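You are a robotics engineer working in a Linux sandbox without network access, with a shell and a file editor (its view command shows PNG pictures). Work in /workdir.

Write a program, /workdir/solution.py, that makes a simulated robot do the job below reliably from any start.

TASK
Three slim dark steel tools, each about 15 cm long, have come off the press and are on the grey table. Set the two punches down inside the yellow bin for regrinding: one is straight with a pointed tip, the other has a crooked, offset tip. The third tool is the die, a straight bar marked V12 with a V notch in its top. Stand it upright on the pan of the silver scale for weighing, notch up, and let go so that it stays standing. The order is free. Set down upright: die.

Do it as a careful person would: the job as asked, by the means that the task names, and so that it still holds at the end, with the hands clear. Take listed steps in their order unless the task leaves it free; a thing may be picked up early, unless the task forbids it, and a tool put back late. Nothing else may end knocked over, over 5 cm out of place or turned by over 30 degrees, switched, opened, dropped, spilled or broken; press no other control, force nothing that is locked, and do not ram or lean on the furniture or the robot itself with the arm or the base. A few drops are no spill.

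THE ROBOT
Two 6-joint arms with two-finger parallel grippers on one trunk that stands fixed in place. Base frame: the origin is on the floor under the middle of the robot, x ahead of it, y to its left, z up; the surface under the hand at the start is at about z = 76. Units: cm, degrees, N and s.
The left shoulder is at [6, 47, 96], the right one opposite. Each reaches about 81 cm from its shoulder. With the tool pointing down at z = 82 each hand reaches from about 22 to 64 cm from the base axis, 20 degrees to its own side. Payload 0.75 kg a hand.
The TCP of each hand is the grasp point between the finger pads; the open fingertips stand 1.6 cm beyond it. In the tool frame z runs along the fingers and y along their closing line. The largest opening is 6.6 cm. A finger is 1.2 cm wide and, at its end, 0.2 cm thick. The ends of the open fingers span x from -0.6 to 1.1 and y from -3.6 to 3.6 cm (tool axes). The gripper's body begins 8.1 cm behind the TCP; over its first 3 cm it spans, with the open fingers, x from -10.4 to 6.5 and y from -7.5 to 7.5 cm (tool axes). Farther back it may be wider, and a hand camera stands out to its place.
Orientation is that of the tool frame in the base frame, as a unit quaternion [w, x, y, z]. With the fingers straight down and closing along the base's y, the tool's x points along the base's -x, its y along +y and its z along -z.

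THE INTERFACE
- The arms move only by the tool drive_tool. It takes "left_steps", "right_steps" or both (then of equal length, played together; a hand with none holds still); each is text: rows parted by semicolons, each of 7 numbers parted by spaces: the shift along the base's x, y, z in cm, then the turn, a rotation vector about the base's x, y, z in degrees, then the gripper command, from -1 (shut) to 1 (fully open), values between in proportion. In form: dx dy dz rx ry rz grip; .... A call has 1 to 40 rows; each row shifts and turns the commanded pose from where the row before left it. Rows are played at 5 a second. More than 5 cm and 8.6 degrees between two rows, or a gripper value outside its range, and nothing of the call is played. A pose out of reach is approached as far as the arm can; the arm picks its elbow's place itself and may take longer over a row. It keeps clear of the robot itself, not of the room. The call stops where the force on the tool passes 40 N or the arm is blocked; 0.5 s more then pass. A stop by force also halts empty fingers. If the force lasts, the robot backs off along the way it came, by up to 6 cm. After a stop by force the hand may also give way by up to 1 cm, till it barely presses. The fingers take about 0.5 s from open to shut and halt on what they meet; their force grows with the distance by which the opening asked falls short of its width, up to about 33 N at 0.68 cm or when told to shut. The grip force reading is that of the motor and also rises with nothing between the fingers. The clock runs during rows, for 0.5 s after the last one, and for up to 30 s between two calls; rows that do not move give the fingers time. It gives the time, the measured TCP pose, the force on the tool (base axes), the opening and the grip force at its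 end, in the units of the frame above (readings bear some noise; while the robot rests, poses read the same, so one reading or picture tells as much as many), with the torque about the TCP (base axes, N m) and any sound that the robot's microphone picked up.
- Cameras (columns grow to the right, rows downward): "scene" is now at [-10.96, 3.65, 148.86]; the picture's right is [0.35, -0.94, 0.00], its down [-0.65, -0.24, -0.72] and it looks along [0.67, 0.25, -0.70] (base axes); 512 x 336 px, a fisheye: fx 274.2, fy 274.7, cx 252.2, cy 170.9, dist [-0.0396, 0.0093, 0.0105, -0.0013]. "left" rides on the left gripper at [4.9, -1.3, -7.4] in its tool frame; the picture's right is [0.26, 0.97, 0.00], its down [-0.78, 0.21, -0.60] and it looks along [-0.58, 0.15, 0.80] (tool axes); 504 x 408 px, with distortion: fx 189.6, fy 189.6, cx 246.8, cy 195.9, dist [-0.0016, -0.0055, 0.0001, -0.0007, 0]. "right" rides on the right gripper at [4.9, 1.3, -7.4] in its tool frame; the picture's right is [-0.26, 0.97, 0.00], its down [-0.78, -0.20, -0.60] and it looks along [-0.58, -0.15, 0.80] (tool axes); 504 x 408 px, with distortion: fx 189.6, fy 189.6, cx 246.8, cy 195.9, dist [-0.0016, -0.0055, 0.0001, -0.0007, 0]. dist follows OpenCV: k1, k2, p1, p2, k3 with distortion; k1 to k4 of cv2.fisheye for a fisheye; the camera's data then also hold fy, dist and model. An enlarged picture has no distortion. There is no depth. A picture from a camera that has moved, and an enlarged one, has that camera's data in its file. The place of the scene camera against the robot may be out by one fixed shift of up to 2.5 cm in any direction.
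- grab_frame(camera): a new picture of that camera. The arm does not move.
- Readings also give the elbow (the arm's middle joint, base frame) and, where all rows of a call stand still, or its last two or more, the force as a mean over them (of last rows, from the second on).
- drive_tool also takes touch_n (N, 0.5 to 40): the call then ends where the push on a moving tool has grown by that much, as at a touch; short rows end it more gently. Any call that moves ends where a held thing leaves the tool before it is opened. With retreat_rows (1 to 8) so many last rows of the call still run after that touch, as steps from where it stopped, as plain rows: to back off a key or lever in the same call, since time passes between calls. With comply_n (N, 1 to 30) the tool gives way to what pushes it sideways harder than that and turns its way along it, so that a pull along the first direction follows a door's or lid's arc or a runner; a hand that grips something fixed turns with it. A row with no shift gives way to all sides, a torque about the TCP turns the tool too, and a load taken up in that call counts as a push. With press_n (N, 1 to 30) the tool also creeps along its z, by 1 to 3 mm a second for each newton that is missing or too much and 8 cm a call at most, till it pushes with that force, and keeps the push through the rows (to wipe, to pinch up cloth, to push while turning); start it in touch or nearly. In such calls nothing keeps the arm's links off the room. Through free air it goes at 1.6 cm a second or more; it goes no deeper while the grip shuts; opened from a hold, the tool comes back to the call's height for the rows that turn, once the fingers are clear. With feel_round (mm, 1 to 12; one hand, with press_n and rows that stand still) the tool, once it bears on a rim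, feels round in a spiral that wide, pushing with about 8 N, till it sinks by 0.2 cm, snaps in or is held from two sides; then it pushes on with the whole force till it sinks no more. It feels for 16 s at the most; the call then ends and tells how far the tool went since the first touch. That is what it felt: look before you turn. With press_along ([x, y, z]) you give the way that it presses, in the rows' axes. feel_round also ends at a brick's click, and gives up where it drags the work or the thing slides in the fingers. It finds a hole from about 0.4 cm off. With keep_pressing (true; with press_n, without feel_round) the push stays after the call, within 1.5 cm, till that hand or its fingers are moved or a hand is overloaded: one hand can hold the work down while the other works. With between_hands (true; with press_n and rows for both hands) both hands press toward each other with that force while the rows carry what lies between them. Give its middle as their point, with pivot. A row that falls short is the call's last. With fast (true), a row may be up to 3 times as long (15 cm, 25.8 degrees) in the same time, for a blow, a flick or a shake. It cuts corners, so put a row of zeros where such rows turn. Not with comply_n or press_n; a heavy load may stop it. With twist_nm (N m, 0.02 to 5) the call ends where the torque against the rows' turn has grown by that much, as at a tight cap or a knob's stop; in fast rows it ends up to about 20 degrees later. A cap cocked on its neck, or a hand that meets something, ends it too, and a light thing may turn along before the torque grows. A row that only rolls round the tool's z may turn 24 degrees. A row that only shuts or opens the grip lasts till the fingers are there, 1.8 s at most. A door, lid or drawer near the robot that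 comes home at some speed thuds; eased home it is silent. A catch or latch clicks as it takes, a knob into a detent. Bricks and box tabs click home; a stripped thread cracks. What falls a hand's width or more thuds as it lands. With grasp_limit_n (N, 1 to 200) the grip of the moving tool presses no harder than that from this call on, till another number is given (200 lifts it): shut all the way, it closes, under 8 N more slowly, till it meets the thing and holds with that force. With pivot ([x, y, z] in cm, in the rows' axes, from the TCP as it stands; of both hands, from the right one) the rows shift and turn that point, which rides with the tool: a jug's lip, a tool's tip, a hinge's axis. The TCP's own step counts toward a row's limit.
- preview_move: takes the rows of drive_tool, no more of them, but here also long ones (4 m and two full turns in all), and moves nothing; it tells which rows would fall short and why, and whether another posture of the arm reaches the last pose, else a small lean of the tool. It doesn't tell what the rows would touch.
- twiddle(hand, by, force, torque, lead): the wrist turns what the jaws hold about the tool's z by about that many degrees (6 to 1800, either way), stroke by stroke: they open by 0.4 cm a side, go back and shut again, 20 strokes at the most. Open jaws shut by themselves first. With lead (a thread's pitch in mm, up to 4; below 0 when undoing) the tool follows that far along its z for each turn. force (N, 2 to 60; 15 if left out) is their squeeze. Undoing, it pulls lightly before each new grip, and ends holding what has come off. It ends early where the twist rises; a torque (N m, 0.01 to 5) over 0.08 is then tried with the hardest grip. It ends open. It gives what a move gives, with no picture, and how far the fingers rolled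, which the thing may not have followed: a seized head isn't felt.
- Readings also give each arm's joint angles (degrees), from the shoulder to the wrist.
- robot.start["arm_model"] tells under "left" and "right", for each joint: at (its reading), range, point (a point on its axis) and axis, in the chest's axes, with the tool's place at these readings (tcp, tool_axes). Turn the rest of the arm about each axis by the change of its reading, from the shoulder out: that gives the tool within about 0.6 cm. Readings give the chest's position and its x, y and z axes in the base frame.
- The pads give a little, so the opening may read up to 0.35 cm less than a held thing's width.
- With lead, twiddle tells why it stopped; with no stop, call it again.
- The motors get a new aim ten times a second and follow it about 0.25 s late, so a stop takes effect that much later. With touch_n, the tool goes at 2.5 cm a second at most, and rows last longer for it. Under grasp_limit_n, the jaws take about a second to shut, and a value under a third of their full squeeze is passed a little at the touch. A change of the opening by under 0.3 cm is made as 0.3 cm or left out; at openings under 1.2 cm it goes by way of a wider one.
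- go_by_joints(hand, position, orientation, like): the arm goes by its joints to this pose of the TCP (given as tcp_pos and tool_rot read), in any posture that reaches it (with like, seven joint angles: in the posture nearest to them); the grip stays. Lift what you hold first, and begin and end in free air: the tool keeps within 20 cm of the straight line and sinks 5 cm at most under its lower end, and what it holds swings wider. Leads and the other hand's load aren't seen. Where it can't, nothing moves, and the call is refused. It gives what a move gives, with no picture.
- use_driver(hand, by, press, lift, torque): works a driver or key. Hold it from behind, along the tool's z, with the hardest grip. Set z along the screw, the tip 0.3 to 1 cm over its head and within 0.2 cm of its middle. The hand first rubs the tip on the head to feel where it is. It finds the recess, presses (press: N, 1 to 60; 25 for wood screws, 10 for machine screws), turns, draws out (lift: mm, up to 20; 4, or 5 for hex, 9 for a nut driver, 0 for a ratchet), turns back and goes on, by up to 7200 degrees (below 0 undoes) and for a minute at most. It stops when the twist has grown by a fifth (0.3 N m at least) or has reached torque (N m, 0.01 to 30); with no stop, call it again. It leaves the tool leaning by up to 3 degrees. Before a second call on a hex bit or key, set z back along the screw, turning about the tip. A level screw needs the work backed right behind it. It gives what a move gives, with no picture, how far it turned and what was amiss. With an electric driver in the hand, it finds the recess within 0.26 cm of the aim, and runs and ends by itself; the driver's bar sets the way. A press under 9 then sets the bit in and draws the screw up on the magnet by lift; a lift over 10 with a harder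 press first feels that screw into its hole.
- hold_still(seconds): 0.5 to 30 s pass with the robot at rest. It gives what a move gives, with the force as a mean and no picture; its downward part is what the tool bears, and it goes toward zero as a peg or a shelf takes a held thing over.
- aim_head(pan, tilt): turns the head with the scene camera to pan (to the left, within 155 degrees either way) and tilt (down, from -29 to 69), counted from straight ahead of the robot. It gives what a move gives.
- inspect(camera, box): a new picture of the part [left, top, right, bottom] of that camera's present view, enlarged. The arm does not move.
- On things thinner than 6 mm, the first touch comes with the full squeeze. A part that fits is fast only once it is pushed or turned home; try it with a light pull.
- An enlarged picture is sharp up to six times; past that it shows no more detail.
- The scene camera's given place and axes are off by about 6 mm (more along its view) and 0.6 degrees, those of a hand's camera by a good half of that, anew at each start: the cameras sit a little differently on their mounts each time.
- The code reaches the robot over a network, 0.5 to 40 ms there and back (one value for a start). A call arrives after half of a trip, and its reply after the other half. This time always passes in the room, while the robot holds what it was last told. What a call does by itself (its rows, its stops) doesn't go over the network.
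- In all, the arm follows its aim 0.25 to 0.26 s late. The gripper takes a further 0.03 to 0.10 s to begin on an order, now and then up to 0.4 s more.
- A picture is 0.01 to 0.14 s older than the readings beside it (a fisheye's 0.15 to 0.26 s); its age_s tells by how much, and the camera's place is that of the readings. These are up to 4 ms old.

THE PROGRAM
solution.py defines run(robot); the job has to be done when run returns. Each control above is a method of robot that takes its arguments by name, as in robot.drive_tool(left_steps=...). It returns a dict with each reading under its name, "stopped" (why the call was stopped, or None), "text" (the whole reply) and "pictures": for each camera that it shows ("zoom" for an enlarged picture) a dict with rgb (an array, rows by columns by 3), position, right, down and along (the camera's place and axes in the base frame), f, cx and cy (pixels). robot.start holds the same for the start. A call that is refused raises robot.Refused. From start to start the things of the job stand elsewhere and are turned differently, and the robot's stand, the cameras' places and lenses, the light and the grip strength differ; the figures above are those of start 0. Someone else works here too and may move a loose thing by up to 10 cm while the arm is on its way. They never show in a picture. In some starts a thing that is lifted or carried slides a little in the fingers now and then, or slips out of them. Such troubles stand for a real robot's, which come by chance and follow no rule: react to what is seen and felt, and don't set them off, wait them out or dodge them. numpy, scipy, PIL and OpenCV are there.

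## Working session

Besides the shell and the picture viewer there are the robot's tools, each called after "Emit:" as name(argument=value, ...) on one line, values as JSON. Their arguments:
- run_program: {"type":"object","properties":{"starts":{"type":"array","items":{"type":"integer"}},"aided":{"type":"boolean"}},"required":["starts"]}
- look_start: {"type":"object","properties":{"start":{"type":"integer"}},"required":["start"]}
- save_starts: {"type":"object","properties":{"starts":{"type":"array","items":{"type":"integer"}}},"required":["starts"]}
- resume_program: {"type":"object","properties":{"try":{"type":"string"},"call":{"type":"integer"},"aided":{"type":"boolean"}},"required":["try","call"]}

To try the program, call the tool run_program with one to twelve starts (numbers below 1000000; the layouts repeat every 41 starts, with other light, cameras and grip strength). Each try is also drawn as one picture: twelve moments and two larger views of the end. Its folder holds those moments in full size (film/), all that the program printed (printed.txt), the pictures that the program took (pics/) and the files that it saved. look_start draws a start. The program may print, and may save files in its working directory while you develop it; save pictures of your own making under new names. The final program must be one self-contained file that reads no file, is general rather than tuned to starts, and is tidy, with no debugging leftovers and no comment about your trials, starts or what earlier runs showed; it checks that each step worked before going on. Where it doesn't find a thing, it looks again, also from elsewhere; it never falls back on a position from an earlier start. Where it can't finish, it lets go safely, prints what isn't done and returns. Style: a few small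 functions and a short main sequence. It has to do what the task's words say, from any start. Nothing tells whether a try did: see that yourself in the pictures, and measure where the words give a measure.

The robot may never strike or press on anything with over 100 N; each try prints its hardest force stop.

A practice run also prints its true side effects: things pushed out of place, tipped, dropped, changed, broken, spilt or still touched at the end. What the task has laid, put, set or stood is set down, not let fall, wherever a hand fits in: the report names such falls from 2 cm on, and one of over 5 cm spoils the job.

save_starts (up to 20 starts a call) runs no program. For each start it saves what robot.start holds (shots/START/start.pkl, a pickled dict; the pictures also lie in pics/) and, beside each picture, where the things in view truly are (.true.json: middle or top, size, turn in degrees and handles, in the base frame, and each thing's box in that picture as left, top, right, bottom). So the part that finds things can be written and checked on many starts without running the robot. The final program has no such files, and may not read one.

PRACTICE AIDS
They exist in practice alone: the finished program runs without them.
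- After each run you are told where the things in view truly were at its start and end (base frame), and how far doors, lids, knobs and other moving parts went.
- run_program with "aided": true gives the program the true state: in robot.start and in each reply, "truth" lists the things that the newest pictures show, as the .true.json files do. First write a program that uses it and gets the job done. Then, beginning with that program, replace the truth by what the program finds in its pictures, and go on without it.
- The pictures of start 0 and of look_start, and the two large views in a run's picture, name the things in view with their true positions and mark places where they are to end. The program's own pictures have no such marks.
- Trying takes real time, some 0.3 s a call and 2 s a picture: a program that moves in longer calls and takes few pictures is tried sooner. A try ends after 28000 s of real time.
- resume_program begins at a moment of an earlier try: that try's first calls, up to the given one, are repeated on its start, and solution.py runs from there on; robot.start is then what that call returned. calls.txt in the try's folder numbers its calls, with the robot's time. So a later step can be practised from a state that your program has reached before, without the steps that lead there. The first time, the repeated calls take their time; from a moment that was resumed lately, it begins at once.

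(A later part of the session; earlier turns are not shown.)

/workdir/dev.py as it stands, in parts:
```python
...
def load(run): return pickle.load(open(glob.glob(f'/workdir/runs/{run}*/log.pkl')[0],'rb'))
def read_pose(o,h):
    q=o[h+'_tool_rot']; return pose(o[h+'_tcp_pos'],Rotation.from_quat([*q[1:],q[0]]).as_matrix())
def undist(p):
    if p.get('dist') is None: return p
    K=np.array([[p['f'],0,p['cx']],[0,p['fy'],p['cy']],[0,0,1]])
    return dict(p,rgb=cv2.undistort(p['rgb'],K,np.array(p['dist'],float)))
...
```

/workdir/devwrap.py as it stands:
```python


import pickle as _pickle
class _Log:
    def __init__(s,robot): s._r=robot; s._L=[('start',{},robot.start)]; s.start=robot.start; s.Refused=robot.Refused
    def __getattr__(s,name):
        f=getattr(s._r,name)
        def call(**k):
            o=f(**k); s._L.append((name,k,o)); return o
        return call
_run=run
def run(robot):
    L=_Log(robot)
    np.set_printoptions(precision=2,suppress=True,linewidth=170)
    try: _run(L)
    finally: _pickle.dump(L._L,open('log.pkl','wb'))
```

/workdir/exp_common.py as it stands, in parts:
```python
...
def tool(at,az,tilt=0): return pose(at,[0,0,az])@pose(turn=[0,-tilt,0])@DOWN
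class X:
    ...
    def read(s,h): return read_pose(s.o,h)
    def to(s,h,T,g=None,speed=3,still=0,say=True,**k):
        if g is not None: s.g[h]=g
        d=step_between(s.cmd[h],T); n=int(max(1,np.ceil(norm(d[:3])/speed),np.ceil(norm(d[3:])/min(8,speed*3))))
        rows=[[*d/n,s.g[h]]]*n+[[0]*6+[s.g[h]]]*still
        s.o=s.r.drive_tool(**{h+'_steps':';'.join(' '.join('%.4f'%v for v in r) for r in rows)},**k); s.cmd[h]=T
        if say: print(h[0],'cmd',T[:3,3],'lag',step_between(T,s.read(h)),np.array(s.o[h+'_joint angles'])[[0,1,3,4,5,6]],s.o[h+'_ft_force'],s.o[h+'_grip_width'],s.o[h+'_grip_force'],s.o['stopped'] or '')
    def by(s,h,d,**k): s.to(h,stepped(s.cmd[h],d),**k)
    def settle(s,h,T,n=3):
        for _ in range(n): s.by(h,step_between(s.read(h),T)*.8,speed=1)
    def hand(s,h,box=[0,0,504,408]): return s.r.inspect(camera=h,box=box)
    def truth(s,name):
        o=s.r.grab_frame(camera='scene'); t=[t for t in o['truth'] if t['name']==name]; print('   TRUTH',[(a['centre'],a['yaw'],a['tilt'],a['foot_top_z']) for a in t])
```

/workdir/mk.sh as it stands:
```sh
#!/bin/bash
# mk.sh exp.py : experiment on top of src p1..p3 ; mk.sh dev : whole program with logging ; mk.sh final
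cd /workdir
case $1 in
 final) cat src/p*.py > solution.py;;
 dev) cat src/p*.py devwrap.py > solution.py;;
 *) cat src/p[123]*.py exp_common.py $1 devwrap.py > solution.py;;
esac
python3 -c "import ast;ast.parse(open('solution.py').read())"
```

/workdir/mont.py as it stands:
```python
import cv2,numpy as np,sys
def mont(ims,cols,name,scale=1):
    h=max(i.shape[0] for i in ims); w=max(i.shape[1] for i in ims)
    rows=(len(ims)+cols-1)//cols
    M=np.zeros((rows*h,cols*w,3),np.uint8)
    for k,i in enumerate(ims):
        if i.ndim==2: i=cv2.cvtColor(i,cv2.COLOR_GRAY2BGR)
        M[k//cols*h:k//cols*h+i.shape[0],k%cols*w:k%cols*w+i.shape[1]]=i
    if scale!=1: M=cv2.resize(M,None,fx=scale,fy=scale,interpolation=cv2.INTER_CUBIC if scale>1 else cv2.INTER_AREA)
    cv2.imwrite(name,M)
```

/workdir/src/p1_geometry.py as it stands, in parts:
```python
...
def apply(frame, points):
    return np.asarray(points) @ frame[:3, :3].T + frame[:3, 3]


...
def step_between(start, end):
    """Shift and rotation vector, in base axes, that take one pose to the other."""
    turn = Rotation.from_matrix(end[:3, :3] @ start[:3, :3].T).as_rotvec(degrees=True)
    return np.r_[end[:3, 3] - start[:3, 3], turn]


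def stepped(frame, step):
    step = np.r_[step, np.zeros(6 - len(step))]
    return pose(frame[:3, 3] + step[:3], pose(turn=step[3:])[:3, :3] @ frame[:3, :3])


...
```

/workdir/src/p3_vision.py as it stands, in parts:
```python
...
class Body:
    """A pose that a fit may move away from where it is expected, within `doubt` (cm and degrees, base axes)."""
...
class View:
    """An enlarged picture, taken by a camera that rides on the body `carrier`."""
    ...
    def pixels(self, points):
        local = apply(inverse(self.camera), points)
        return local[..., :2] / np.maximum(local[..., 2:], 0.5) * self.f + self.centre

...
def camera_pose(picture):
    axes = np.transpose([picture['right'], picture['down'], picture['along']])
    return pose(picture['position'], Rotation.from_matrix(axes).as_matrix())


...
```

```bash
cd /workdir; head -72 runs/006_start0/printed.txt | cut -c1-175; python3 -c "
from dev import *
L=load('006'); Z=[o['pictures']['zoom'] for n,k,o in L if n=='inspect']
print(Z[0]['f'],Z[0]['cx'],Z[0]['cy'],Z[0]['rgb'].shape)
mont([np.clip(Z[i]['rgb'][...,::-1]*1.4,0,255).astype(np.uint8) for i in (0,1,2,3,4,5,6,15)],4,'v/a.png',.85)"
```

```text
l cmd [ 30.  40. 110.] lag [ 0.19 -0.17  0.33 -0.34  0.57 -0.  ] [ 16.  -19.4 101.7   0.6  98.2  16. ] [12.0, -4.4, 6.6] 6.61 0.1 
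r cmd [ 40. -35. 105.] lag [-0.35 -0.02  0.13  0.34  0.57  0.  ] [19.3 -0.1 91.8  0.5 88.8 19.3] [-3.3, -0.9, -0.6] 6.61 0.0 
r cmd [ 42.41 -28.99  96.69] lag [-0.11 -0.01  0.57  0.58  0.49  0.78] [ 17.1  -4.8 120.1  31.2  39.1 -53.5] [2.9, 0.6, 6.9] 6.61 0.1 
r cmd [ 44.63 -26.36  91.78] lag [-0.56 -0.44  0.17  0.37  1.35  0.58] [ 19.8   4.7 119.8  36.6  30.7 -58.2] [-11.2, -5.7, 1.8] 6.61 0.0 
r cmd [ 45.07 -26.    91.64] lag [-0.52 -0.39  0.11  0.57  1.34  0.87] [ 20.5   5.6 119.3  36.7  29.  -58.1] [-12.1, -5.3, 1.1] 6.61 0.0 
r cmd [ 45.13 -25.98  91.66] lag [-0.35 -0.27  0.19  0.84  0.84  0.81] [ 20.8   5.6 119.3  36.6  28.1 -57.8] [-10.2, -5.5, 2.2] 6.61 0.1 
r cmd [ 45.01 -26.06  91.6 ] lag [-0.25 -0.27  0.21  0.74  0.49  0.69] [ 20.9   5.6 119.3  35.9  28.  -57.2] [-5.9, -2.1, 1.7] 6.61 0.0 
r cmd [ 46.35 -24.33  88.29] lag [-0.53 -0.39  0.14  0.33  1.18  0.52] [ 22.7  12.4 117.2  38.9  24.4 -59.3] [-12.0, -6.9, 3.0] 6.61 0.1 
r cmd [ 46.57 -24.24  88.35] lag [-0.55 -0.31  0.1   0.32  1.21  0.54] [ 22.7  12.6 117.   40.4  24.  -60.8] [-11.4, -5.3, 2.3] 6.61 0.0 
r cmd [ 46.63 -24.28  88.39] lag [-0.59 -0.26  0.07  0.25  1.34  0.53] [ 22.7  12.6 117.   40.4  24.  -60.8] [-11.7, -5.7, 3.4] 6.61 0.1 
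r cmd [ 46.63 -24.28  88.39] lag [-0.55 -0.25  0.07  0.25  1.19  0.76] [ 22.7  12.7 116.9  40.4  23.9 -61. ] [-11.7, -4.7, 2.9] 1.46 32.8 
   TRUTH [([46.2, -24.6, 83.5], 140.0, 0, [76.0, 91.0])]
r cmd [ 46.63 -24.28  96.39] lag [-0.58 -0.32 -2.47 -1.2   4.07  0.73] [ 22.7   7.6 110.4  26.2  36.3 -45. ] [-0.2, 1.0, -16.0] 1.46 32.7 
   TRUTH [([45.8, -24.8, 89.0], 140.0, 3, [81.4, 96.6])]
r cmd [ 67. -16.  94.] lag [-0.33 -0.39 -1.71 -0.37  1.88  0.46] [26.4 51.  41.3  1.3 54.7 -1.4] [-32.5, -17.0, -8.8] 1.46 32.3 
   TRUTH [([66.5, -16.5, 87.3], 117.0, 3, [79.7, 94.9])]
zero
r cmd [ 67. -16.  94.] lag [-0.31 -0.35 -1.66 -0.26  2.06  0.37] [26.5 51.1 41.   1.3 54.8 -1.2] [-33.1, -16.4, -9.8] 1.46 33.7 
r cmd [ 67. -16.  94.] lag [-0.29 -0.34 -1.67 -0.24  1.95  0.36] [26.5 51.2 40.9  1.3 54.8 -1.2] [-30.1, -15.9, -8.3] 1.46 33.0 
z
r cmd [ 67.  -16.   94.3] lag [-0.31 -0.33 -1.77 -0.3   2.05  0.47] [26.5 51.2 40.5  1.3 55.2 -1.2] [-33.9, -16.3, -9.5] 1.46 33.0 
r cmd [ 67.  -16.   94.6] lag [-0.4  -0.36 -2.13 -0.49  2.37  0.44] [26.5 51.2 40.5  1.3 55.6 -1.2] [-29.1, -13.4, -10.3] 1.46 33.2 
r cmd [ 67.  -16.   94.9] lag [-0.38 -0.36 -2.06 -0.45  2.24  0.46] [26.5 51.2 39.8  1.3 56.3 -1.2] [-31.4, -15.9, -9.9] 1.46 33.5 
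r cmd [ 67.  -16.   95.2] lag [-0.37 -0.35 -2.04 -0.45  2.24  0.46] [26.5 51.2 39.1  1.3 56.9 -1.2] [-31.2, -15.0, -11.1] 1.46 32.4 
r cmd [ 67.  -16.   95.5] lag [-0.36 -0.36 -1.98 -0.32  2.15  0.48] [26.5 51.3 38.4  1.3 57.5 -1.2] [-32.6, -16.9, -10.9] 1.46 32.8 
r cmd [ 67.  -16.   95.8] lag [-0.41 -0.36 -2.21 -0.49  2.37  0.44] [26.5 51.3 38.2  1.3 58.  -1.1] [-29.7, -15.3, -10.3] 1.46 32.8 
r cmd [ 67.  -16.   95.5] lag [-0.38 -0.34 -1.88 -0.45  2.24  0.46] [26.5 51.3 38.1  1.3 57.9 -1.1] [-6.5, -3.8, -2.8] 1.46 33.4 
r cmd [ 67.  -16.   95.2] lag [-0.27 -0.29 -1.5  -0.26  1.91  0.49] [26.5 51.3 38.1  1.3 57.4 -1.1] [1.9, 0.0, -0.4] 1.46 33.3 
r cmd [ 67.  -16.   94.9] lag [-0.21 -0.26 -1.5  -0.24  1.8   0.48] [26.5 51.3 38.7  1.3 56.7 -1.1] [9.5, 5.0, 1.5] 1.46 33.4 
r cmd [ 67.  -16.   94.6] lag [-0.3  -0.31 -1.79 -0.26  2.06  0.37] [26.5 51.3 39.7  1.3 56.  -1.1] [11.8, 6.7, 0.4] 1.46 33.1 
r cmd [ 67.  -16.   94.3] lag [-0.3  -0.33 -1.87 -0.26  2.06  0.37] [26.5 51.3 40.4  1.3 55.3 -1.1] [12.4, 6.1, 0.2] 1.46 33.1 
r cmd [ 67. -16.  94.] lag [-0.26 -0.31 -1.61 -0.24  1.95  0.36] [26.5 51.3 40.5  1.3 55.  -1.1] [11.2, 5.0, 0.8] 1.46 33.6 
r cmd [ 67.  -16.   93.7] lag [-0.26 -0.29 -1.47 -0.24  1.95  0.36] [26.5 51.4 40.8  1.3 54.7 -1.1] [3.0, 2.2, 0.2] 1.46 33.1 
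r cmd [ 67.  -16.   93.4] lag [-0.31 -0.33 -1.71 -0.26  2.06  0.37] [26.5 51.4 41.8  1.3 53.8 -1.1] [11.1, 6.4, 0.4] 1.46 32.7 
r cmd [ 67.  -16.   93.1] lag [-0.28 -0.31 -1.44 -0.24  1.95  0.36] [26.5 51.4 41.8  1.3 53.6 -1.1] [-3.9, -2.1, -1.8] 1.46 33.6 
r cmd [ 67.  -16.   92.8] lag [-0.3  -0.32 -1.56 -0.24  1.95  0.36] [26.5 51.4 42.6  1.3 52.9 -1.1] [10.0, 5.6, 0.1] 1.46 32.8 
pitch
r cmd [ 67.  -16.   92.8] lag [-0.43 -0.37 -1.65 -0.15  1.68  0.31] [26.5 51.7 41.9  1.3 54.  -1.1] [-33.8, -18.2, -8.8] 1.46 32.5 
r cmd [ 67.  -16.   92.8] lag [-0.43 -0.35 -1.62 -0.15  1.91  0.48] [26.5 53.1 38.8  1.3 57.  -1.1] [-33.7, -17.1, -8.5] 1.46 33.1 
r cmd [ 67.  -16.   92.8] lag [-0.41 -0.34 -1.65  0.28  1.13  0.49] [26.5 53.3 38.5  1.3 57.2 -1.1] [-1.9, -0.7, -2.7] 1.46 32.8 stopped in row 1 (right hand): the force on th
r cmd [ 67.  -16.   92.8] lag [-0.67 -0.48 -2.13  0.    1.44  0.33] [26.5 53.9 37.7  1.2 58.8 -1.1] [2.7, 1.0, -0.9] 1.46 33.3 stopped in row 1 (right hand): the force on the 
r cmd [ 67.  -16.   92.8] lag [-0.59 -0.47 -2.5  -0.1   1.79  0.42] [26.5 53.3 39.7  1.2 56.6 -1.1] [29.4, 15.4, 6.0] 1.48 32.7 
r cmd [ 67.  -16.   92.8] lag [-0.6  -0.49 -2.5  -0.12  1.81  0.48] [26.5 52.4 41.9  1.2 54.5 -1.1] [28.8, 13.9, 6.7] 1.46 33.1 
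r cmd [ 67.  -16.   92.8] lag [-0.62 -0.5  -2.51 -0.32  1.9   0.27] [26.5 51.3 44.2  1.2 52.3 -1.1] [27.5, 14.5, 4.8] 1.46 33.3 
r cmd [ 67.  -16.   92.8] lag [-0.63 -0.5  -2.52 -0.18  1.7   0.37] [26.5 50.3 46.7  1.3 49.7 -1.2] [26.8, 13.5, 4.9] 1.48 32.7 
r cmd [ 67.  -16.   92.8] lag [-0.6  -0.47 -2.53 -0.22  1.95  0.34] [26.5 49.7 48.1  1.3 48.  -1.2] [27.1, 13.2, 4.2] 1.46 33.0 
r cmd [ 67.  -16.   92.8] lag [-0.62 -0.48 -2.54 -0.29  1.85  0.25] [26.5 48.9 50.1  1.3 45.9 -1.2] [25.4, 13.5, 4.4] 1.48 33.3 
r cmd [ 67.  -16.   92.8] lag [-0.63 -0.49 -2.55 -0.3   1.95  0.23] [26.5 48.2 51.6  1.3 44.1 -1.2] [26.0, 13.4, 4.0] 1.46 33.0 
r cmd [ 67.  -16.   92.8] lag [-0.56 -0.38 -2.56 -0.3   1.72  0.41] [26.6 47.7 53.2  1.5 41.9 -1.6] [25.7, 12.6, 3.4] 1.48 32.6 
r cmd [ 67.  -16.   92.8] lag [-0.69 -0.48 -2.55  0.06  1.4   0.67] [26.5 47.7 53.   1.9 42.6 -2. ] [-10.7, -3.8, -4.5] 1.46 32.5 
r cmd [ 67.  -16.   92.8] lag [-1.03 -0.64 -2.59 -0.37  2.02  0.75] [26.5 47.8 52.1  1.8 45.2 -2. ] [-30.1, -15.3, -6.9] 1.46 32.5 
r cmd [ 67.  -16.   92.8] lag [-0.95 -0.69 -2.54 -0.36  1.91  0.41] [26.5 48.5 50.3  1.4 47.2 -1.4] [-30.8, -15.6, -6.8] 1.46 32.7 
r cmd [ 67.  -16.   92.8] lag [-0.91 -0.71 -2.5  -0.34  1.78  0.45] [26.5 49.3 48.4  1.2 49.2 -1.4] [-31.0, -15.8, -7.2] 1.46 32.9 
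roll
r cmd [ 67.  -16.   92.8] lag [-1.   -0.55 -2.56 -0.53  2.12  0.37] [26.4 49.6 47.8  2.3 49.8 -1.6] [-31.5, -15.8, -7.7] 1.46 32.9 
r cmd [ 67.  -16.   92.8] lag [-0.95 -0.6  -2.54 -0.34  2.15  0.53] [25.9 49.7 47.7  4.  49.8 -2.4] [-29.5, -13.4, -7.3] 1.46 32.9 
r cmd [ 67.  -16.   92.8] lag [-0.97 -0.49 -2.49 -0.7   1.81  0.71] [25.9 49.7 47.7  4.7 49.8 -2.7] [-7.4, -2.8, -2.9] 1.46 32.7 
r cmd [ 67.  -16.   92.8] lag [-0.97 -0.52 -2.48 -0.6   1.93  0.74] [25.5 49.7 47.7  6.3 49.8 -3.5] [-10.4, -3.6, -4.3] 1.46 32.7 
r cmd [ 67.  -16.   92.8] lag [-0.87 -0.71 -2.52 -0.2   2.2   0.41] [25.5 49.7 47.6  5.4 49.8 -2.9] [-23.6, -11.3, -5.6] 1.46 33.3 
r cmd [ 67.  -16.   92.8] lag [-0.93 -0.69 -2.58 -0.51  2.22  0.61] [25.9 49.7 47.6  4.  50.  -2.5] [-29.2, -14.4, -7.6] 1.46 33.4 
r cmd [ 67.  -16.   92.8] lag [-0.9  -0.73 -2.58 -0.19  2.43  0.63] [26.  49.8 47.6  3.3 50.  -2.4] [-27.4, -14.2, -6.7] 1.46 32.9 
r cmd [ 67.  -16.   92.8] lag [-0.84 -0.78 -2.58 -0.63  2.19  0.63] [26.3 49.8 47.5  1.5 50.  -1.9] [-12.8, -8.2, -3.6] 1.46 32.7 
r cmd [ 67.  -16.   92.8] lag [-0.85 -0.72 -2.57 -0.38  2.24  0.64] [26.6 49.8 47.5  0.4 50.  -1.3] [-20.0, -10.3, -5.1] 1.46 33.1 
r cmd [ 67.  -16.   92.8] lag [-0.83 -0.73 -2.57 -0.47  2.24  0.51] [27.  49.8 47.5 -1.1 50.  -0.6] [-22.2, -12.9, -6.0] 1.46 33.0 
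r cmd [ 67.  -16.   92.8] lag [-0.84 -0.69 -2.57 -0.14  2.41  0.55] [27.2 49.8 47.4 -2.  50.  -0.2] [-7.5, -4.5, -3.0] 1.46 32.6 
r cmd [ 67.  -16.   92.8] lag [-0.8  -0.62 -2.53 -0.35  2.    0.37] [27.6 49.9 47.4 -3.8 49.7  0.7] [-2.3, -2.1, -2.6] 1.46 32.6 
r cmd [ 67.  -16.   92.8] lag [-0.97 -0.44 -2.53 -0.54  2.2   0.41] [27.6 49.9 47.3 -2.8 50.1  0.5] [-31.9, -16.2, -7.9] 1.46 33.1 
r cmd [ 67.  -16.   92.8] lag [-0.97 -0.43 -2.52 -0.29  2.28  0.33] [27.3 49.9 47.2 -1.2 50.1 -0.1] [-7.6, -4.1, -4.0] 1.46 32.7 
r cmd [ 67.  -16.   92.8] lag [-0.93 -0.4  -2.51 -0.51  1.98  0.45] [27.1 49.9 47.2 -0.4 49.9 -0.4] [4.9, 3.5, -0.2] 1.46 33.1 
r cmd [ 67.  -16.   92.8] lag [-0.91 -0.49 -2.52 -0.32  2.15  0.48] [26.6 49.9 47.2  1.3 50.  -1.2] [-9.5, -4.0, -2.9] 1.46 33.2 
   TRUTH [([65.4, -16.9, 85.4], 117.0, 11, [77.6, 93.2])]
r cmd [ 67.  -16.   92.3] lag [-0.77 -0.43 -2.12 -0.11  1.72  0.51] [26.6 49.9 47.5  1.4 49.2 -1.3] [8.2, 5.9, 4.4] 1.46 33.3 
175.3 243.9 194.7 (408, 504, 3)
```

View /workdir/v/a.png

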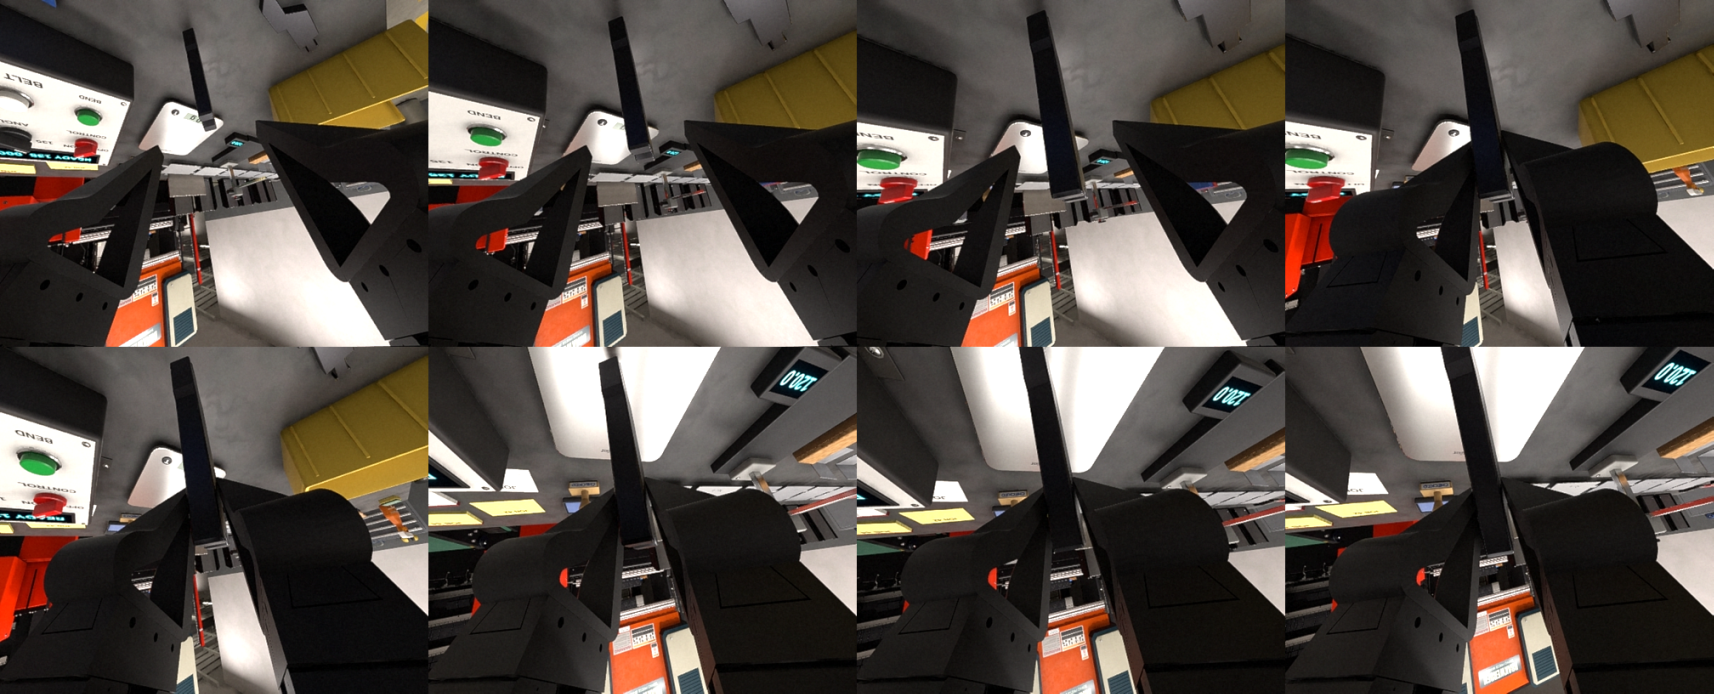

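```bash
cd /workdir
python3 -c "
from dev import *
L=load('006'); Z=[o['pictures']['scene'] for n,k,o in L if n=='grab_frame']
print([o['stopped'] for n,k,o in L if o.get('stopped')])
mont([cv2.resize(np.clip(Z[i]['rgb'][40:200,170:370,::-1]*1.6,0,255).astype(np.uint8),None,fx=2.5,fy=2.5,interpolation=cv2.INTER_CUBIC) for i in (0,2,-1)],3,'v/a.png')"
```

```text
['stopped in row 1 (right hand): the force on the tool passed its limit at 40 N (the readings are from after the stop); the commanded pose is now the measured one', 'stopped in row 1 (right hand): the force on the tool passed its limit at 40 N (the readings are from after the stop); the commanded pose is now the measured one']
```

View /workdir/v/a.png

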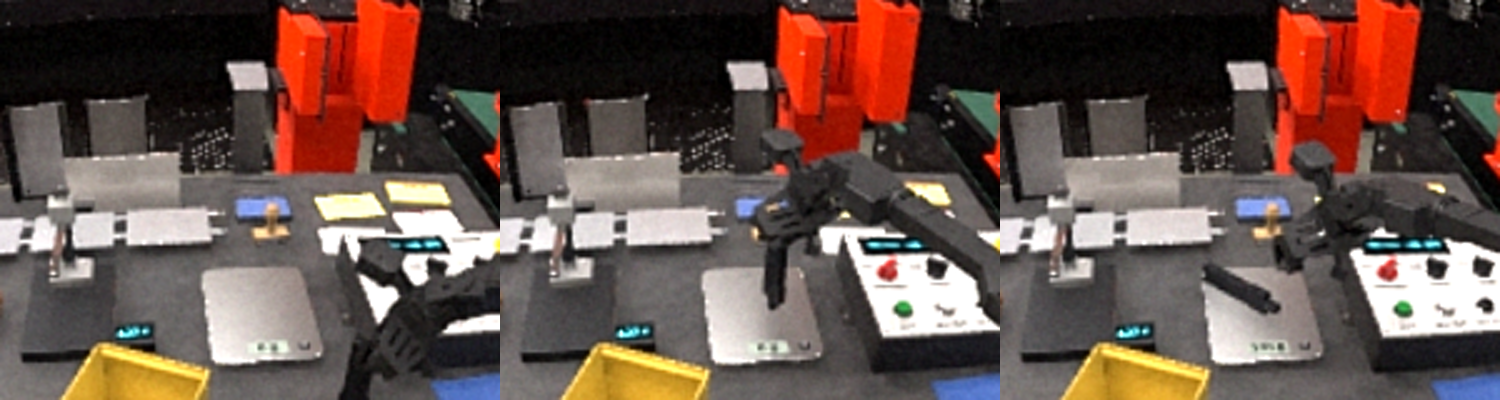

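```bash
cd /workdir; cat > t4.py <<'E'
from dev import *
import itertools
def box(x,y,z): return np.array(list(itertools.product(x,y,z)),float)
def parts(w,side):
    f=np.array([(x,y,z) for x,ys,z in FING for y in ys])
    return [box((-2.6,2.6),(-7.5,7.5),(-10.6,-8.1)), box((-1.8,1.8),(-2.5,2.5),(-16,-10)),
            box((3.9,6.3),(side*.1,side*2.5),(-9,-6.5)), box((-10.4,-5.5),(-2.3,2.3),(-14,-9.3))]+[(f+[0,w/2,0])*[1,s,1] for s in(1,-1)]
FING=[(-.6,(0,.3),1.6),(1.1,(0,.3),1.6),(2.9,(0,2.2),-3.2),(2.9,(0,2.2),-4.5),(-2.3,(0,2.4),-5),(2.2,(0,3),-8.1),(-2.3,(0,3),-8.1)]
L=load('004'); last=L[0][2]; ims=[]
def dr(v,T,w,gain,s):
    im=np.clip(v.rgb[...,::-1]*gain,0,255).astype(np.uint8); im=cv2.resize(im,None,fx=s,fy=s,interpolation=cv2.INTER_CUBIC)
    for p in parts(w,1)[0 if s>1.2 else 4:]:
        q=np.float32((v.pixels(apply(T,p))+.5)*s-.5); cv2.polylines(im,[np.int32(cv2.convexHull(q))],True,(0,255,0),1,cv2.LINE_AA)
    return im
for n,k,o in L[:10]:
    if 'left_tcp_pos' in o: last=o
    if n=='inspect':
        p=o['pictures']['zoom']; c0=camera_pose(p); v=View(p,Body(stepped(c0,[-2.05,1.34,-0.74,-0.21,0.49,0.46]),[1]*6),c0)
        ims.append(dr(v,stepped(read_pose(last,'right'),[.1,0,.05,.1,.7,-.1]),last['right_grip_width'],3,1.4)[40:560])
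ims=ims[:2]
L=load('006'); j=0
for n,k,o in L:
    if 'left_tcp_pos' in o: last=o
    if n=='inspect':
        if j in(0,4):
            T=read_pose(last,'right'); v=View(o['pictures']['zoom'],Body(T,[1]*6),T); ims.append(dr(v,T,last['right_grip_width'],2.5,1.2))
        j+=1
mont(ims,2,'v/a.png')
E
python3 t4.py
```

```text
(no output)
```

View /workdir/v/a.png

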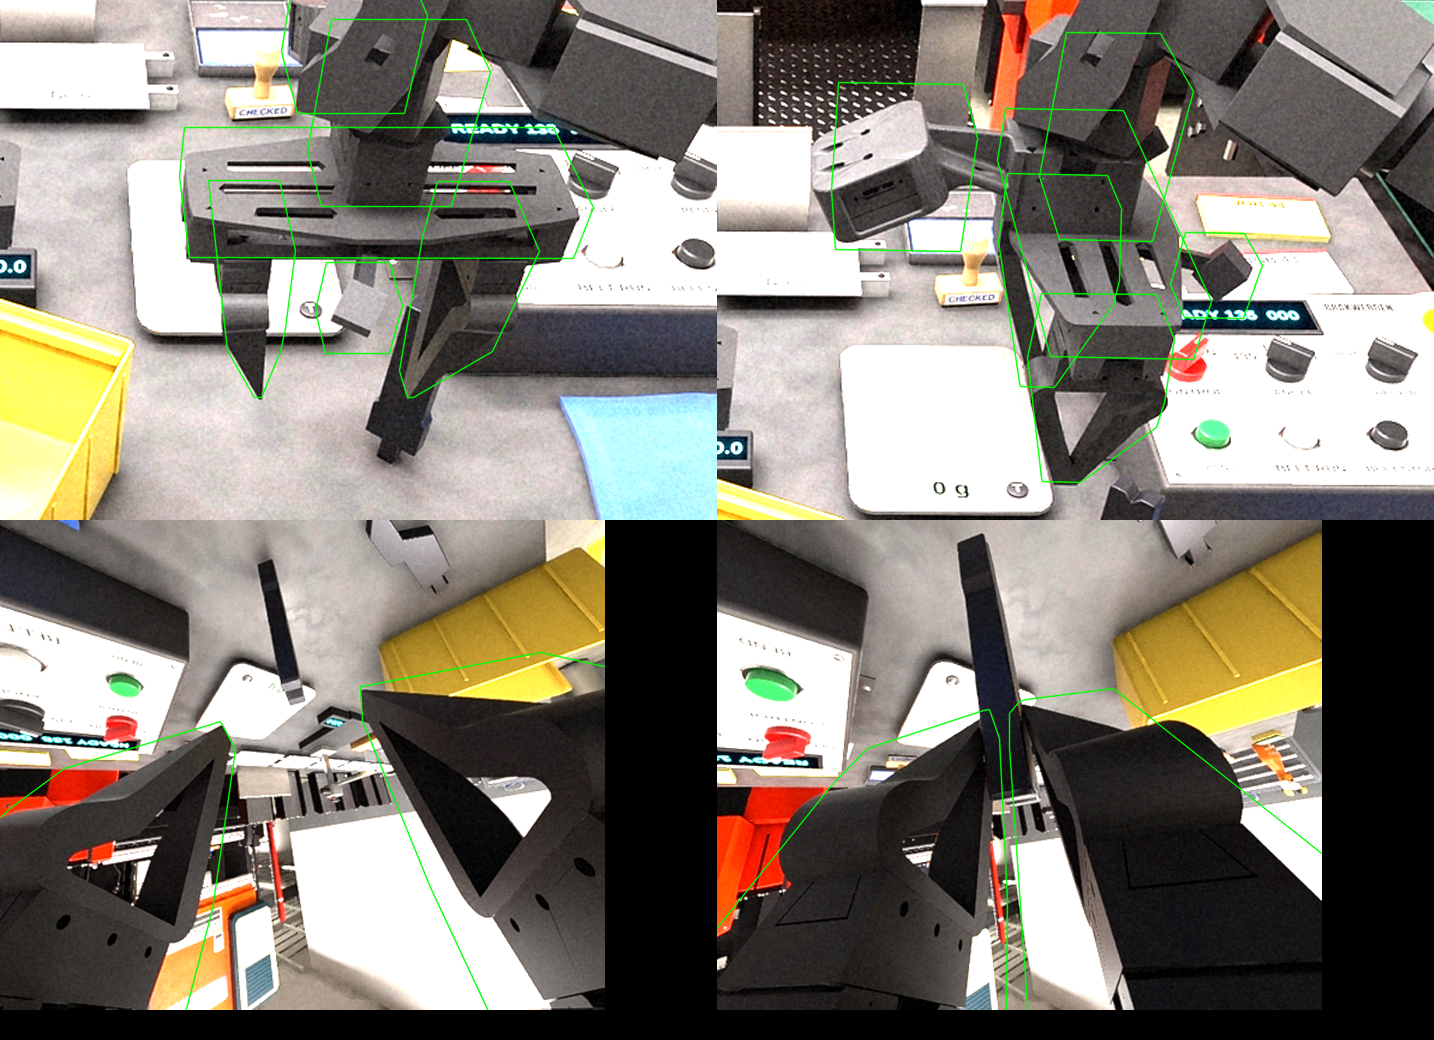

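```bash
cd /workdir; cat > e2.py <<'E'
def run(robot):
    x=X(robot)
    robot.aim_head(pan=5,tilt=48)
    x.to('right',tool([30,-30,108],30))
    for h,name,G,B in (('left','straight punch',tool([36,35.2,77.85],-90),tool([32.2,7.6,81.3],-6)),('right','offset punch',tool([32.9,-17.6,77.85],90),tool([31.8,3,81.3],-6))):
        x.to(h,stepped(G,[0,0,25])); x.to(h,stepped(G,[0,0,4])); x.settle(h,stepped(G,[0,0,3]),2); x.hand(h)
        x.by(h,step_between(x.read(h),G),speed=1); x.settle(h,G,1); x.hand(h)
        x.to(h,x.cmd[h],g=-1,still=3); x.hand(h); x.truth(name)
        x.by(h,[0,0,3],speed=.5); x.truth(name)
        x.by(h,[0,0,17],speed=1.5); x.hand(h); x.truth(name)
        robot.hold_still(seconds=10); x.truth(name)
        x.to(h,stepped(B,[0,0,19]),speed=1.5); x.settle(h,stepped(B,[0,0,16]),2); x.hand(h); x.truth(name)
        x.by(h,step_between(x.read(h),stepped(B,[0,0,2])),speed=1); x.hand(h); x.truth(name)
        x.by(h,step_between(x.read(h),B),speed=.5); x.hand(h); x.truth(name)
        x.to(h,x.cmd[h],g=0.2,still=3); x.hand(h); x.truth(name); print(x.o['text'][-200:])
        x.by(h,[0,0,20]); x.to(h,tool([30,40 if h=='left' else -40,108],0),g=1)
E
./mk.sh e2.py
```

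```text
(no output)
```

Emit:
run_program(starts=[9], aided=true)

```text
start 9: the program ran to its end; ended at 94 s after 70 calls; force stops 2, the hardest at 51 N; side effects: none; picture: runs/007_start9/film.png
truly, at the start (base frame, cm): straight punch middle [36.0, 31.0, 76.7], turned -90.0 degrees; parts bin middle [34.8, 5.2, 82.2], turned -96.0 degrees; offset punch middle [31.5, -14.0, 76.7], turned -171.0 degrees; bending die middle [45.6, -28.6, 83.5], turned -21.0 degrees; parts scale pan top [64.8, -15.0, 77.8], turned -90.0 degrees; parts scale tare button middle [54.4, -20.5, 77.9], slid to -0.0 (shut 0.0, open 0.2)
truly, at the end (base frame, cm): straight punch middle [35.2, 36.6, 76.7], turned -86.0 degrees; parts bin middle [34.8, 5.2, 82.2], turned -96.0 degrees; offset punch middle [34.9, 3.9, 77.1], turned -90.0 degrees; bending die middle [45.6, -28.6, 83.5], turned -21.0 degrees; parts scale pan top [64.8, -15.0, 77.8], turned -90.0 degrees; belt run key middle [54.5, -42.0, 84.3], slid to -0.0 (shut 0.0, open 0.5); bend key middle [54.5, -35.0, 84.3], slid to -0.0 (shut 0.0, open 0.5); microfibre cloth middle [35.7, -49.2, 76.3], its own corners [[24.8, -37.9, 76.3], [24.3, -59.4, 76.4], [45.9, -60.0, 76.3], [46.4, -38.6, 76.4]], 100% lying open; belt stop key middle [54.5, -49.0, 84.3], slid to -0.0 (shut 0.0, open 0.5); counter reset key middle [54.5, -56.0, 84.3], slid to -0.0 (shut 0.0, open 0.5); angle bracket middle [56.8, 42.0, 78.7], turned -87.0 degrees; angle dial middle [63.2, -43.5, 84.7], turned to -50.0 degrees (shut -50.0, open 50.0); control switch middle [63.2, -35.0, 84.7], turned to 45.0 degrees (shut -45.0, open 45.0); regrip switch middle [63.2, -52.0, 84.7], turned to -45.0 degrees (shut -45.0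, open 45.0)
truly, parts that move: parts scale tare button slides from 0 (shut) to 2 (open) mm: -0 at the start, -0 to -0 on the way, -0 at the end; bend key slides from 0 (shut) to 5 (open) mm: -0 at the start, -0 to -0 on the way, -0 at the end; belt run key slides from 0 (shut) to 5 (open) mm: -0 at the start, -0 to -0 on the way, -0 at the end; belt stop key slides from 0 (shut) to 5 (open) mm: -0 at the start, -0 to -0 on the way, -0 at the end; control switch turns from -45 (shut) to 45 (open) degrees: 45 at the start, 45 to 45 on the way, 45 at the end; angle dial turns from -50 (shut) to 50 (open) degrees: -50 at the start, -50 to -50 on the way, -50 at the end; counter reset key slides from 0 (shut) to 5 (open) mm: -0 at the start, -0 to -0 on the way, -0 at the end; gauge slider slides from 0 (shut) to 98 (open) mm: 0 at the start, 0 to 0 on the way, 0 at the end
-0.15  1.12 -0.45] [ 47.5  27.7 108.8   0.1  43.4 -42.6] [1.1, 2.9, 5.9] 6.6 0.1 
r cmd [ 32.87 -17.71  77.39] lag [ 0.15  0.07  0.43 -0.18  0.95 -0.1 ] [ 47.4  28.  108.8  -0.2  43.1 -42.8] [2.9, 0.9, 5.7] 6.6 0.1 
r cmd [ 32.87 -17.71  77.39] lag [ 0.1   0.05  0.32 -0.35  1.11 -0.02] [ 47.5  28.2 108.8  -0.2  43.1 -42.8] [0.0, 0.4, 6.0] 1.79 21.3 
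   TRUTH [([31.8, -14.0, 76.7], -158.0, 90, [76.0, 77.5])]
r cmd [ 32.87 -17.71  80.39] lag [-0.65 -0.83 -1.77 -2.7   3.13 -0.12] [ 47.5  26.9 108.8  -0.2  47.5 -42.7] [3.5, 3.5, -13.7] 1.79 20.9 
   TRUTH [([31.1, -14.9, 77.4], 69.0, 85, [75.9, 78.8])]
r cmd [ 32.87 -17.71  97.39] lag [-0.15 -0.27 -1.89 -2.87  3.29 -0.2 ] [ 47.5  11.8  95.1  -0.3  76.7 -42.7] [1.3, 0.8, -12.4] 1.79 21.2 
   TRUTH [([31.6, -14.5, 93.8], 79.0, 79, [91.5, 96.0])]
   TRUTH [([31.7, -14.7, 93.3], 86.0, 67, [89.6, 97.0])]
r cmd [ 31.8   3.  100.3] lag [ 0.17 -0.84 -0.87 -0.19  0.7   3.25] [ 62.   53.3  16.6   0.6 110.6  65. ] [-7.5, -16.0, -6.4] 1.79 20.8 
r cmd [31.66  3.67 98.6 ] lag [ 0.06 -0.78 -2.91 -2.    1.96  3.09] [ 62.6  53.9  23.1   0.4 105.4  68. ] [15.6, 27.0, 1.2] 1.79 21.2 
r cmd [31.73  3.76 99.88] lag [ 0.   -0.74 -3.35 -2.35  1.89  3.27] [ 62.8  51.6  25.8   0.  103.3  68.6] [18.1, 33.5, 2.5] 1.79 21.6 
   TRUTH [([35.0, 3.7, 93.7], -4.0, 67, [90.0, 97.4])]
r cmd [31.8   3.74 86.65] lag [-0.2  -0.99  6.94 -3.46  2.41  3.43] [62.8 48.8 36.9  0.  95.6 68.6] [-12.4, -24.7, -11.1] 1.79 21.4 stopped in row 5 (right hand): the force on the tool passed its limit at 40 N (the readings are from after the stop); the commanded pose is now the measured one
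   TRUTH [([34.8, 3.4, 90.8], -3.0, 66, [87.0, 94.5])]
r cmd [32.    3.99 74.36] lag [-0.19 -0.79  8.48 -2.5   1.81  3.49] [62.8 50.8 53.8  0.  74.3 68.6] [-0.2, 2.4, 5.2] 1.79 21.0 
   TRUTH [([35.1, 4.0, 80.1], -9.0, 67, [76.4, 83.8])]
r cmd [32.    3.99 74.36] lag [-0.17 -0.75  8.39 -2.4   1.68  3.6 ] [62.8 50.8 53.9  0.  74.  68.7] [7.6, 13.9, 0.1] 3.98 0.0 
   TRUTH [([34.9, 3.9, 77.1], 63.0, 90, [76.4, 77.9])]
out the tool's z of: [100.0, -240.0]
chest position: [0.03, 0.0, 96.01]
chest axes: [[1.0, 0.0, 0.0], [0.0, 1.0, 0.0], [0.0, 0.0, 1.0]]
head pan, tilt: [5.0, 47.9]
stops so far: 2, the hardest at 51 N
r cmd [32.    3.99 94.36] lag [-0.28 -1.03  5.04 -2.61  1.82  3.49] [ 62.8  54.1  15.2   0.  109.7  68.7] [-5.9, -10.9, -1.2] 3.98 0.0 
r cmd [ 30. -40. 108.] lag [ 0.41 -0.65  5.03 -2.41  2.98  3.44] [ 15.8 -16.6  94.1  -1.6 106.   11.9] [2.2, 1.2, -5.9] 6.58 0.0
```

```bash
cd /workdir; head -30 runs/007_start9/printed.txt | cut -c1-250; python3 -c "
from dev import *
L=load('007'); Z=[o['pictures']['zoom'] for n,k,o in L if n=='inspect']
mont([np.clip(Z[i]['rgb'][...,::-1]*1.4,0,255).astype(np.uint8) for i in (0,1,2,8,10,11,12,14)],4,'v/a.png',.8)"
```

```text
r cmd [ 30. -30. 108.] lag [0.22 0.22 0.11 0.15 1.23 0.02] [ 34.9 -11.   98.2   0.7  93.9   5. ] [11.9, 8.5, 7.8] 6.6 0.0 
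l cmd [ 36.    35.2  102.85] lag [ 0.11 -0.26  0.11 -0.08  2.51  0.32] [ 21.2  -4.8 101.4   1.   85.7 -68.7] [10.8, -4.0, 2.6] 6.6 0.0 
l cmd [36.   35.2  81.85] lag [ 0.2   0.    0.79 -0.57  1.21  0.08] [ 20.8  11.7 124.3   1.2  45.  -70. ] [1.8, -1.7, 5.5] 6.6 0.0 
l cmd [35.84 35.2  80.42] lag [ 0.18  0.17  0.71 -0.86  1.38  0.14] [ 20.9  13.3 125.9   0.7  41.  -69.6] [3.0, -0.3, 6.4] 6.6 0.2 
l cmd [35.82 35.06 80.19] lag [ 0.09  0.12  0.82 -0.7   1.38  0.29] [ 21.6  13.4 126.1  -0.2  40.7 -68.2] [2.3, -0.4, 5.9] 6.6 0.0 
l cmd [35.91 35.08 77.03] lag [ 0.12 -0.04  2.09 -0.77  0.97 -0.04] [ 21.8  16.4 126.7  -0.2  36.5 -68.3] [3.8, -1.4, 4.1] 6.6 0.1 stopped in row 4 (left hand): the force on the tool passed its limit at 51 N (the readings are from after the stop); th
l cmd [35.89 35.21 76.02] lag [ 0.22 -0.15  3.1  -1.08  0.4  -0.13] [ 21.6  16.4 126.8   0.1  36.2 -68.7] [-5.5, 0.6, 31.0] 6.6 0.1 
l cmd [35.89 35.21 76.02] lag [ 0.46 -0.25  3.05 -1.33 -0.33  0.34] [ 21.6  16.5 126.8   0.1  35.4 -68.3] [-5.8, 0.9, 24.7] 0.0 16.9 
   TRUTH [([35.3, 36.5, 76.8], -175.0, 90, [76.0, 77.5])]
l cmd [35.89 35.21 79.02] lag [-0.34  0.13  1.22 -0.6   2.02  0.37] [ 21.5  14.5 126.6   0.1  39.9 -68.4] [-1.7, 1.0, -9.6] 0.0 16.8 
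   TRUTH [([35.2, 36.6, 76.7], -86.0, 90, [76.0, 77.5])]
l cmd [35.89 35.21 96.02] lag [ 0.2   0.02  1.36 -0.6   2.02  0.37] [ 21.3  -3.6 111.1   0.1  73.6 -68.5] [1.2, -1.3, -8.6] 0.0 16.5 
   TRUTH [([35.2, 36.6, 76.7], -86.0, 90, [76.0, 77.5])]
   TRUTH [([35.2, 36.6, 76.7], -86.0, 90, [76.0, 77.5])]
l cmd [ 32.2   7.6 100.3] lag [ 0.53  0.03  1.9   0.43 -0.6  -0.31] [56.1 24.  63.7 -0.6 92.4 49.7] [-10.2, 16.9, -7.5] 0.0 16.4 
l cmd [31.78  7.58 96.38] lag [ 0.58 -0.03  1.84  0.8  -0.5  -0.09] [56.4 24.1 71.1 -0.3 85.1 50.6] [5.2, -6.8, 4.6] 0.0 16.8 
l cmd [31.65  7.62 95.64] lag [ 0.62 -0.03  1.49  1.06 -0.4   0.15] [56.4 24.1 73.2 -0.1 83.  50.6] [6.7, -9.2, 4.2] 0.0 16.5 
   TRUTH [([35.2, 36.6, 76.7], -86.0, 90, [76.0, 77.5])]
l cmd [31.58  7.63 81.81] lag [ 0.38  0.    2.37  0.12 -0.7   0.08] [56.5 31.  87.8  0.3 60.2 50.2] [1.5, -2.2, 5.0] 0.0 15.4 
   TRUTH [([35.2, 36.6, 76.7], -86.0, 90, [76.0, 77.5])]
l cmd [31.82  7.6  78.93] lag [ 0.25 -0.06  2.39 -0.11 -0.69 -0.12] [56.5 34.5 88.   0.2 57.4 50.1] [0.5, -0.8, 5.0] 0.0 16.4 
   TRUTH [([35.2, 36.6, 76.7], -86.0, 90, [76.0, 77.5])]
l cmd [31.82  7.6  78.93] lag [ 0.24 -0.04  2.39 -0.1  -0.57 -0.12] [56.5 34.5 87.9  0.2 57.5 50.1] [-3.1, 4.0, -1.1] 4.0 0.1 
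   TRUTH [([35.2, 36.6, 76.7], -86.0, 90, [76.0, 77.5])]
out the tool's z of: [220.0, -120.0]
chest position: [0.03, 0.0, 96.01]
chest axes: [[1.0, 0.0, 0.0], [0.0, 1.0, 0.0], [0.0, 0.0, 1.0]]
head pan, tilt: [5.0, 47.9]
stops so far: 1, the hardest at 51 N
l cmd [31.82  7.6  98.93] lag [ 0.37 -0.15  0.2   2.15  0.8  -0.14] [56.4 25.6 67.1  0.1 89.8 50.2] [-1.2, -0.4, -8.3] 4.0 0.1 
```

View /workdir/v/a.png

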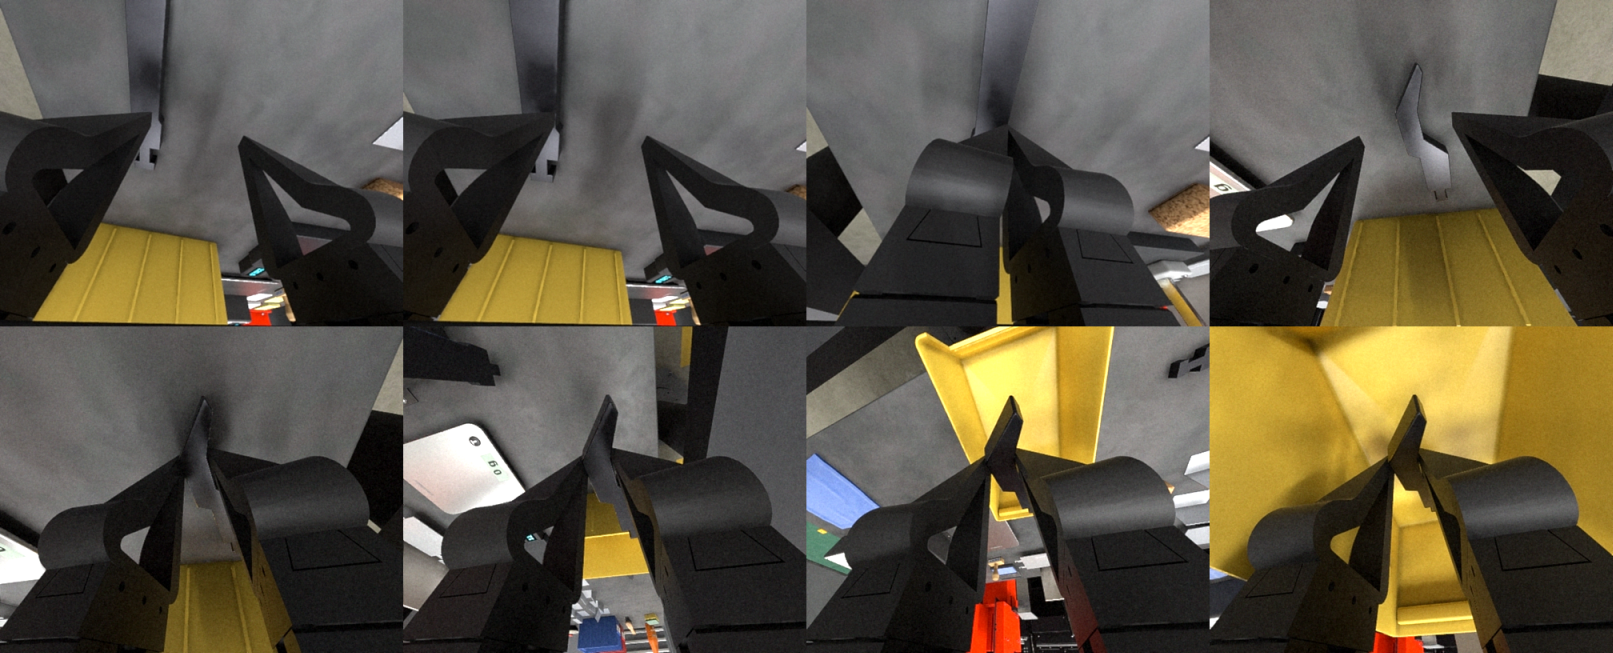

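```bash
cd /workdir
cat > t5.py <<'E'
from dev import *
S=[pickle.load(open(f'shots/{s}/start.pkl','rb')) for s in range(40)]
ims=[]
for s in range(0,12):
    o=S[s]; h='right'; rd=read_pose(o,h); v=View(undist(o['pictures'][h]),Body(rd,[1]*6),rd)
    if s<4: print(v.mount[:3,3])
    im=np.clip(v.rgb[...,::-1]*2,0,255).astype(np.uint8); k=3; x0,y0=160,120
    im=cv2.resize(im[y0:215,x0:345],None,fx=k,fy=k,interpolation=cv2.INTER_CUBIC)
    for p in [(x,y,1.6) for x in(-.6,0,.6) for y in(-3.3,3.3)]:
        q=(v.pixels(apply(rd,p))-[x0,y0]+.5)*k-.5; cv2.circle(im,tuple(np.int32(q)),2,(0,255,0),-1)
    ims.append(im)
mont(ims,3,'v/a.png',.9)
E
python3 t5.py
```

```text
[ 4.89  1.23 -7.41]
[ 4.84  1.34 -7.38]
[ 4.92  1.28 -7.46]
[ 4.9   1.25 -7.43]
```

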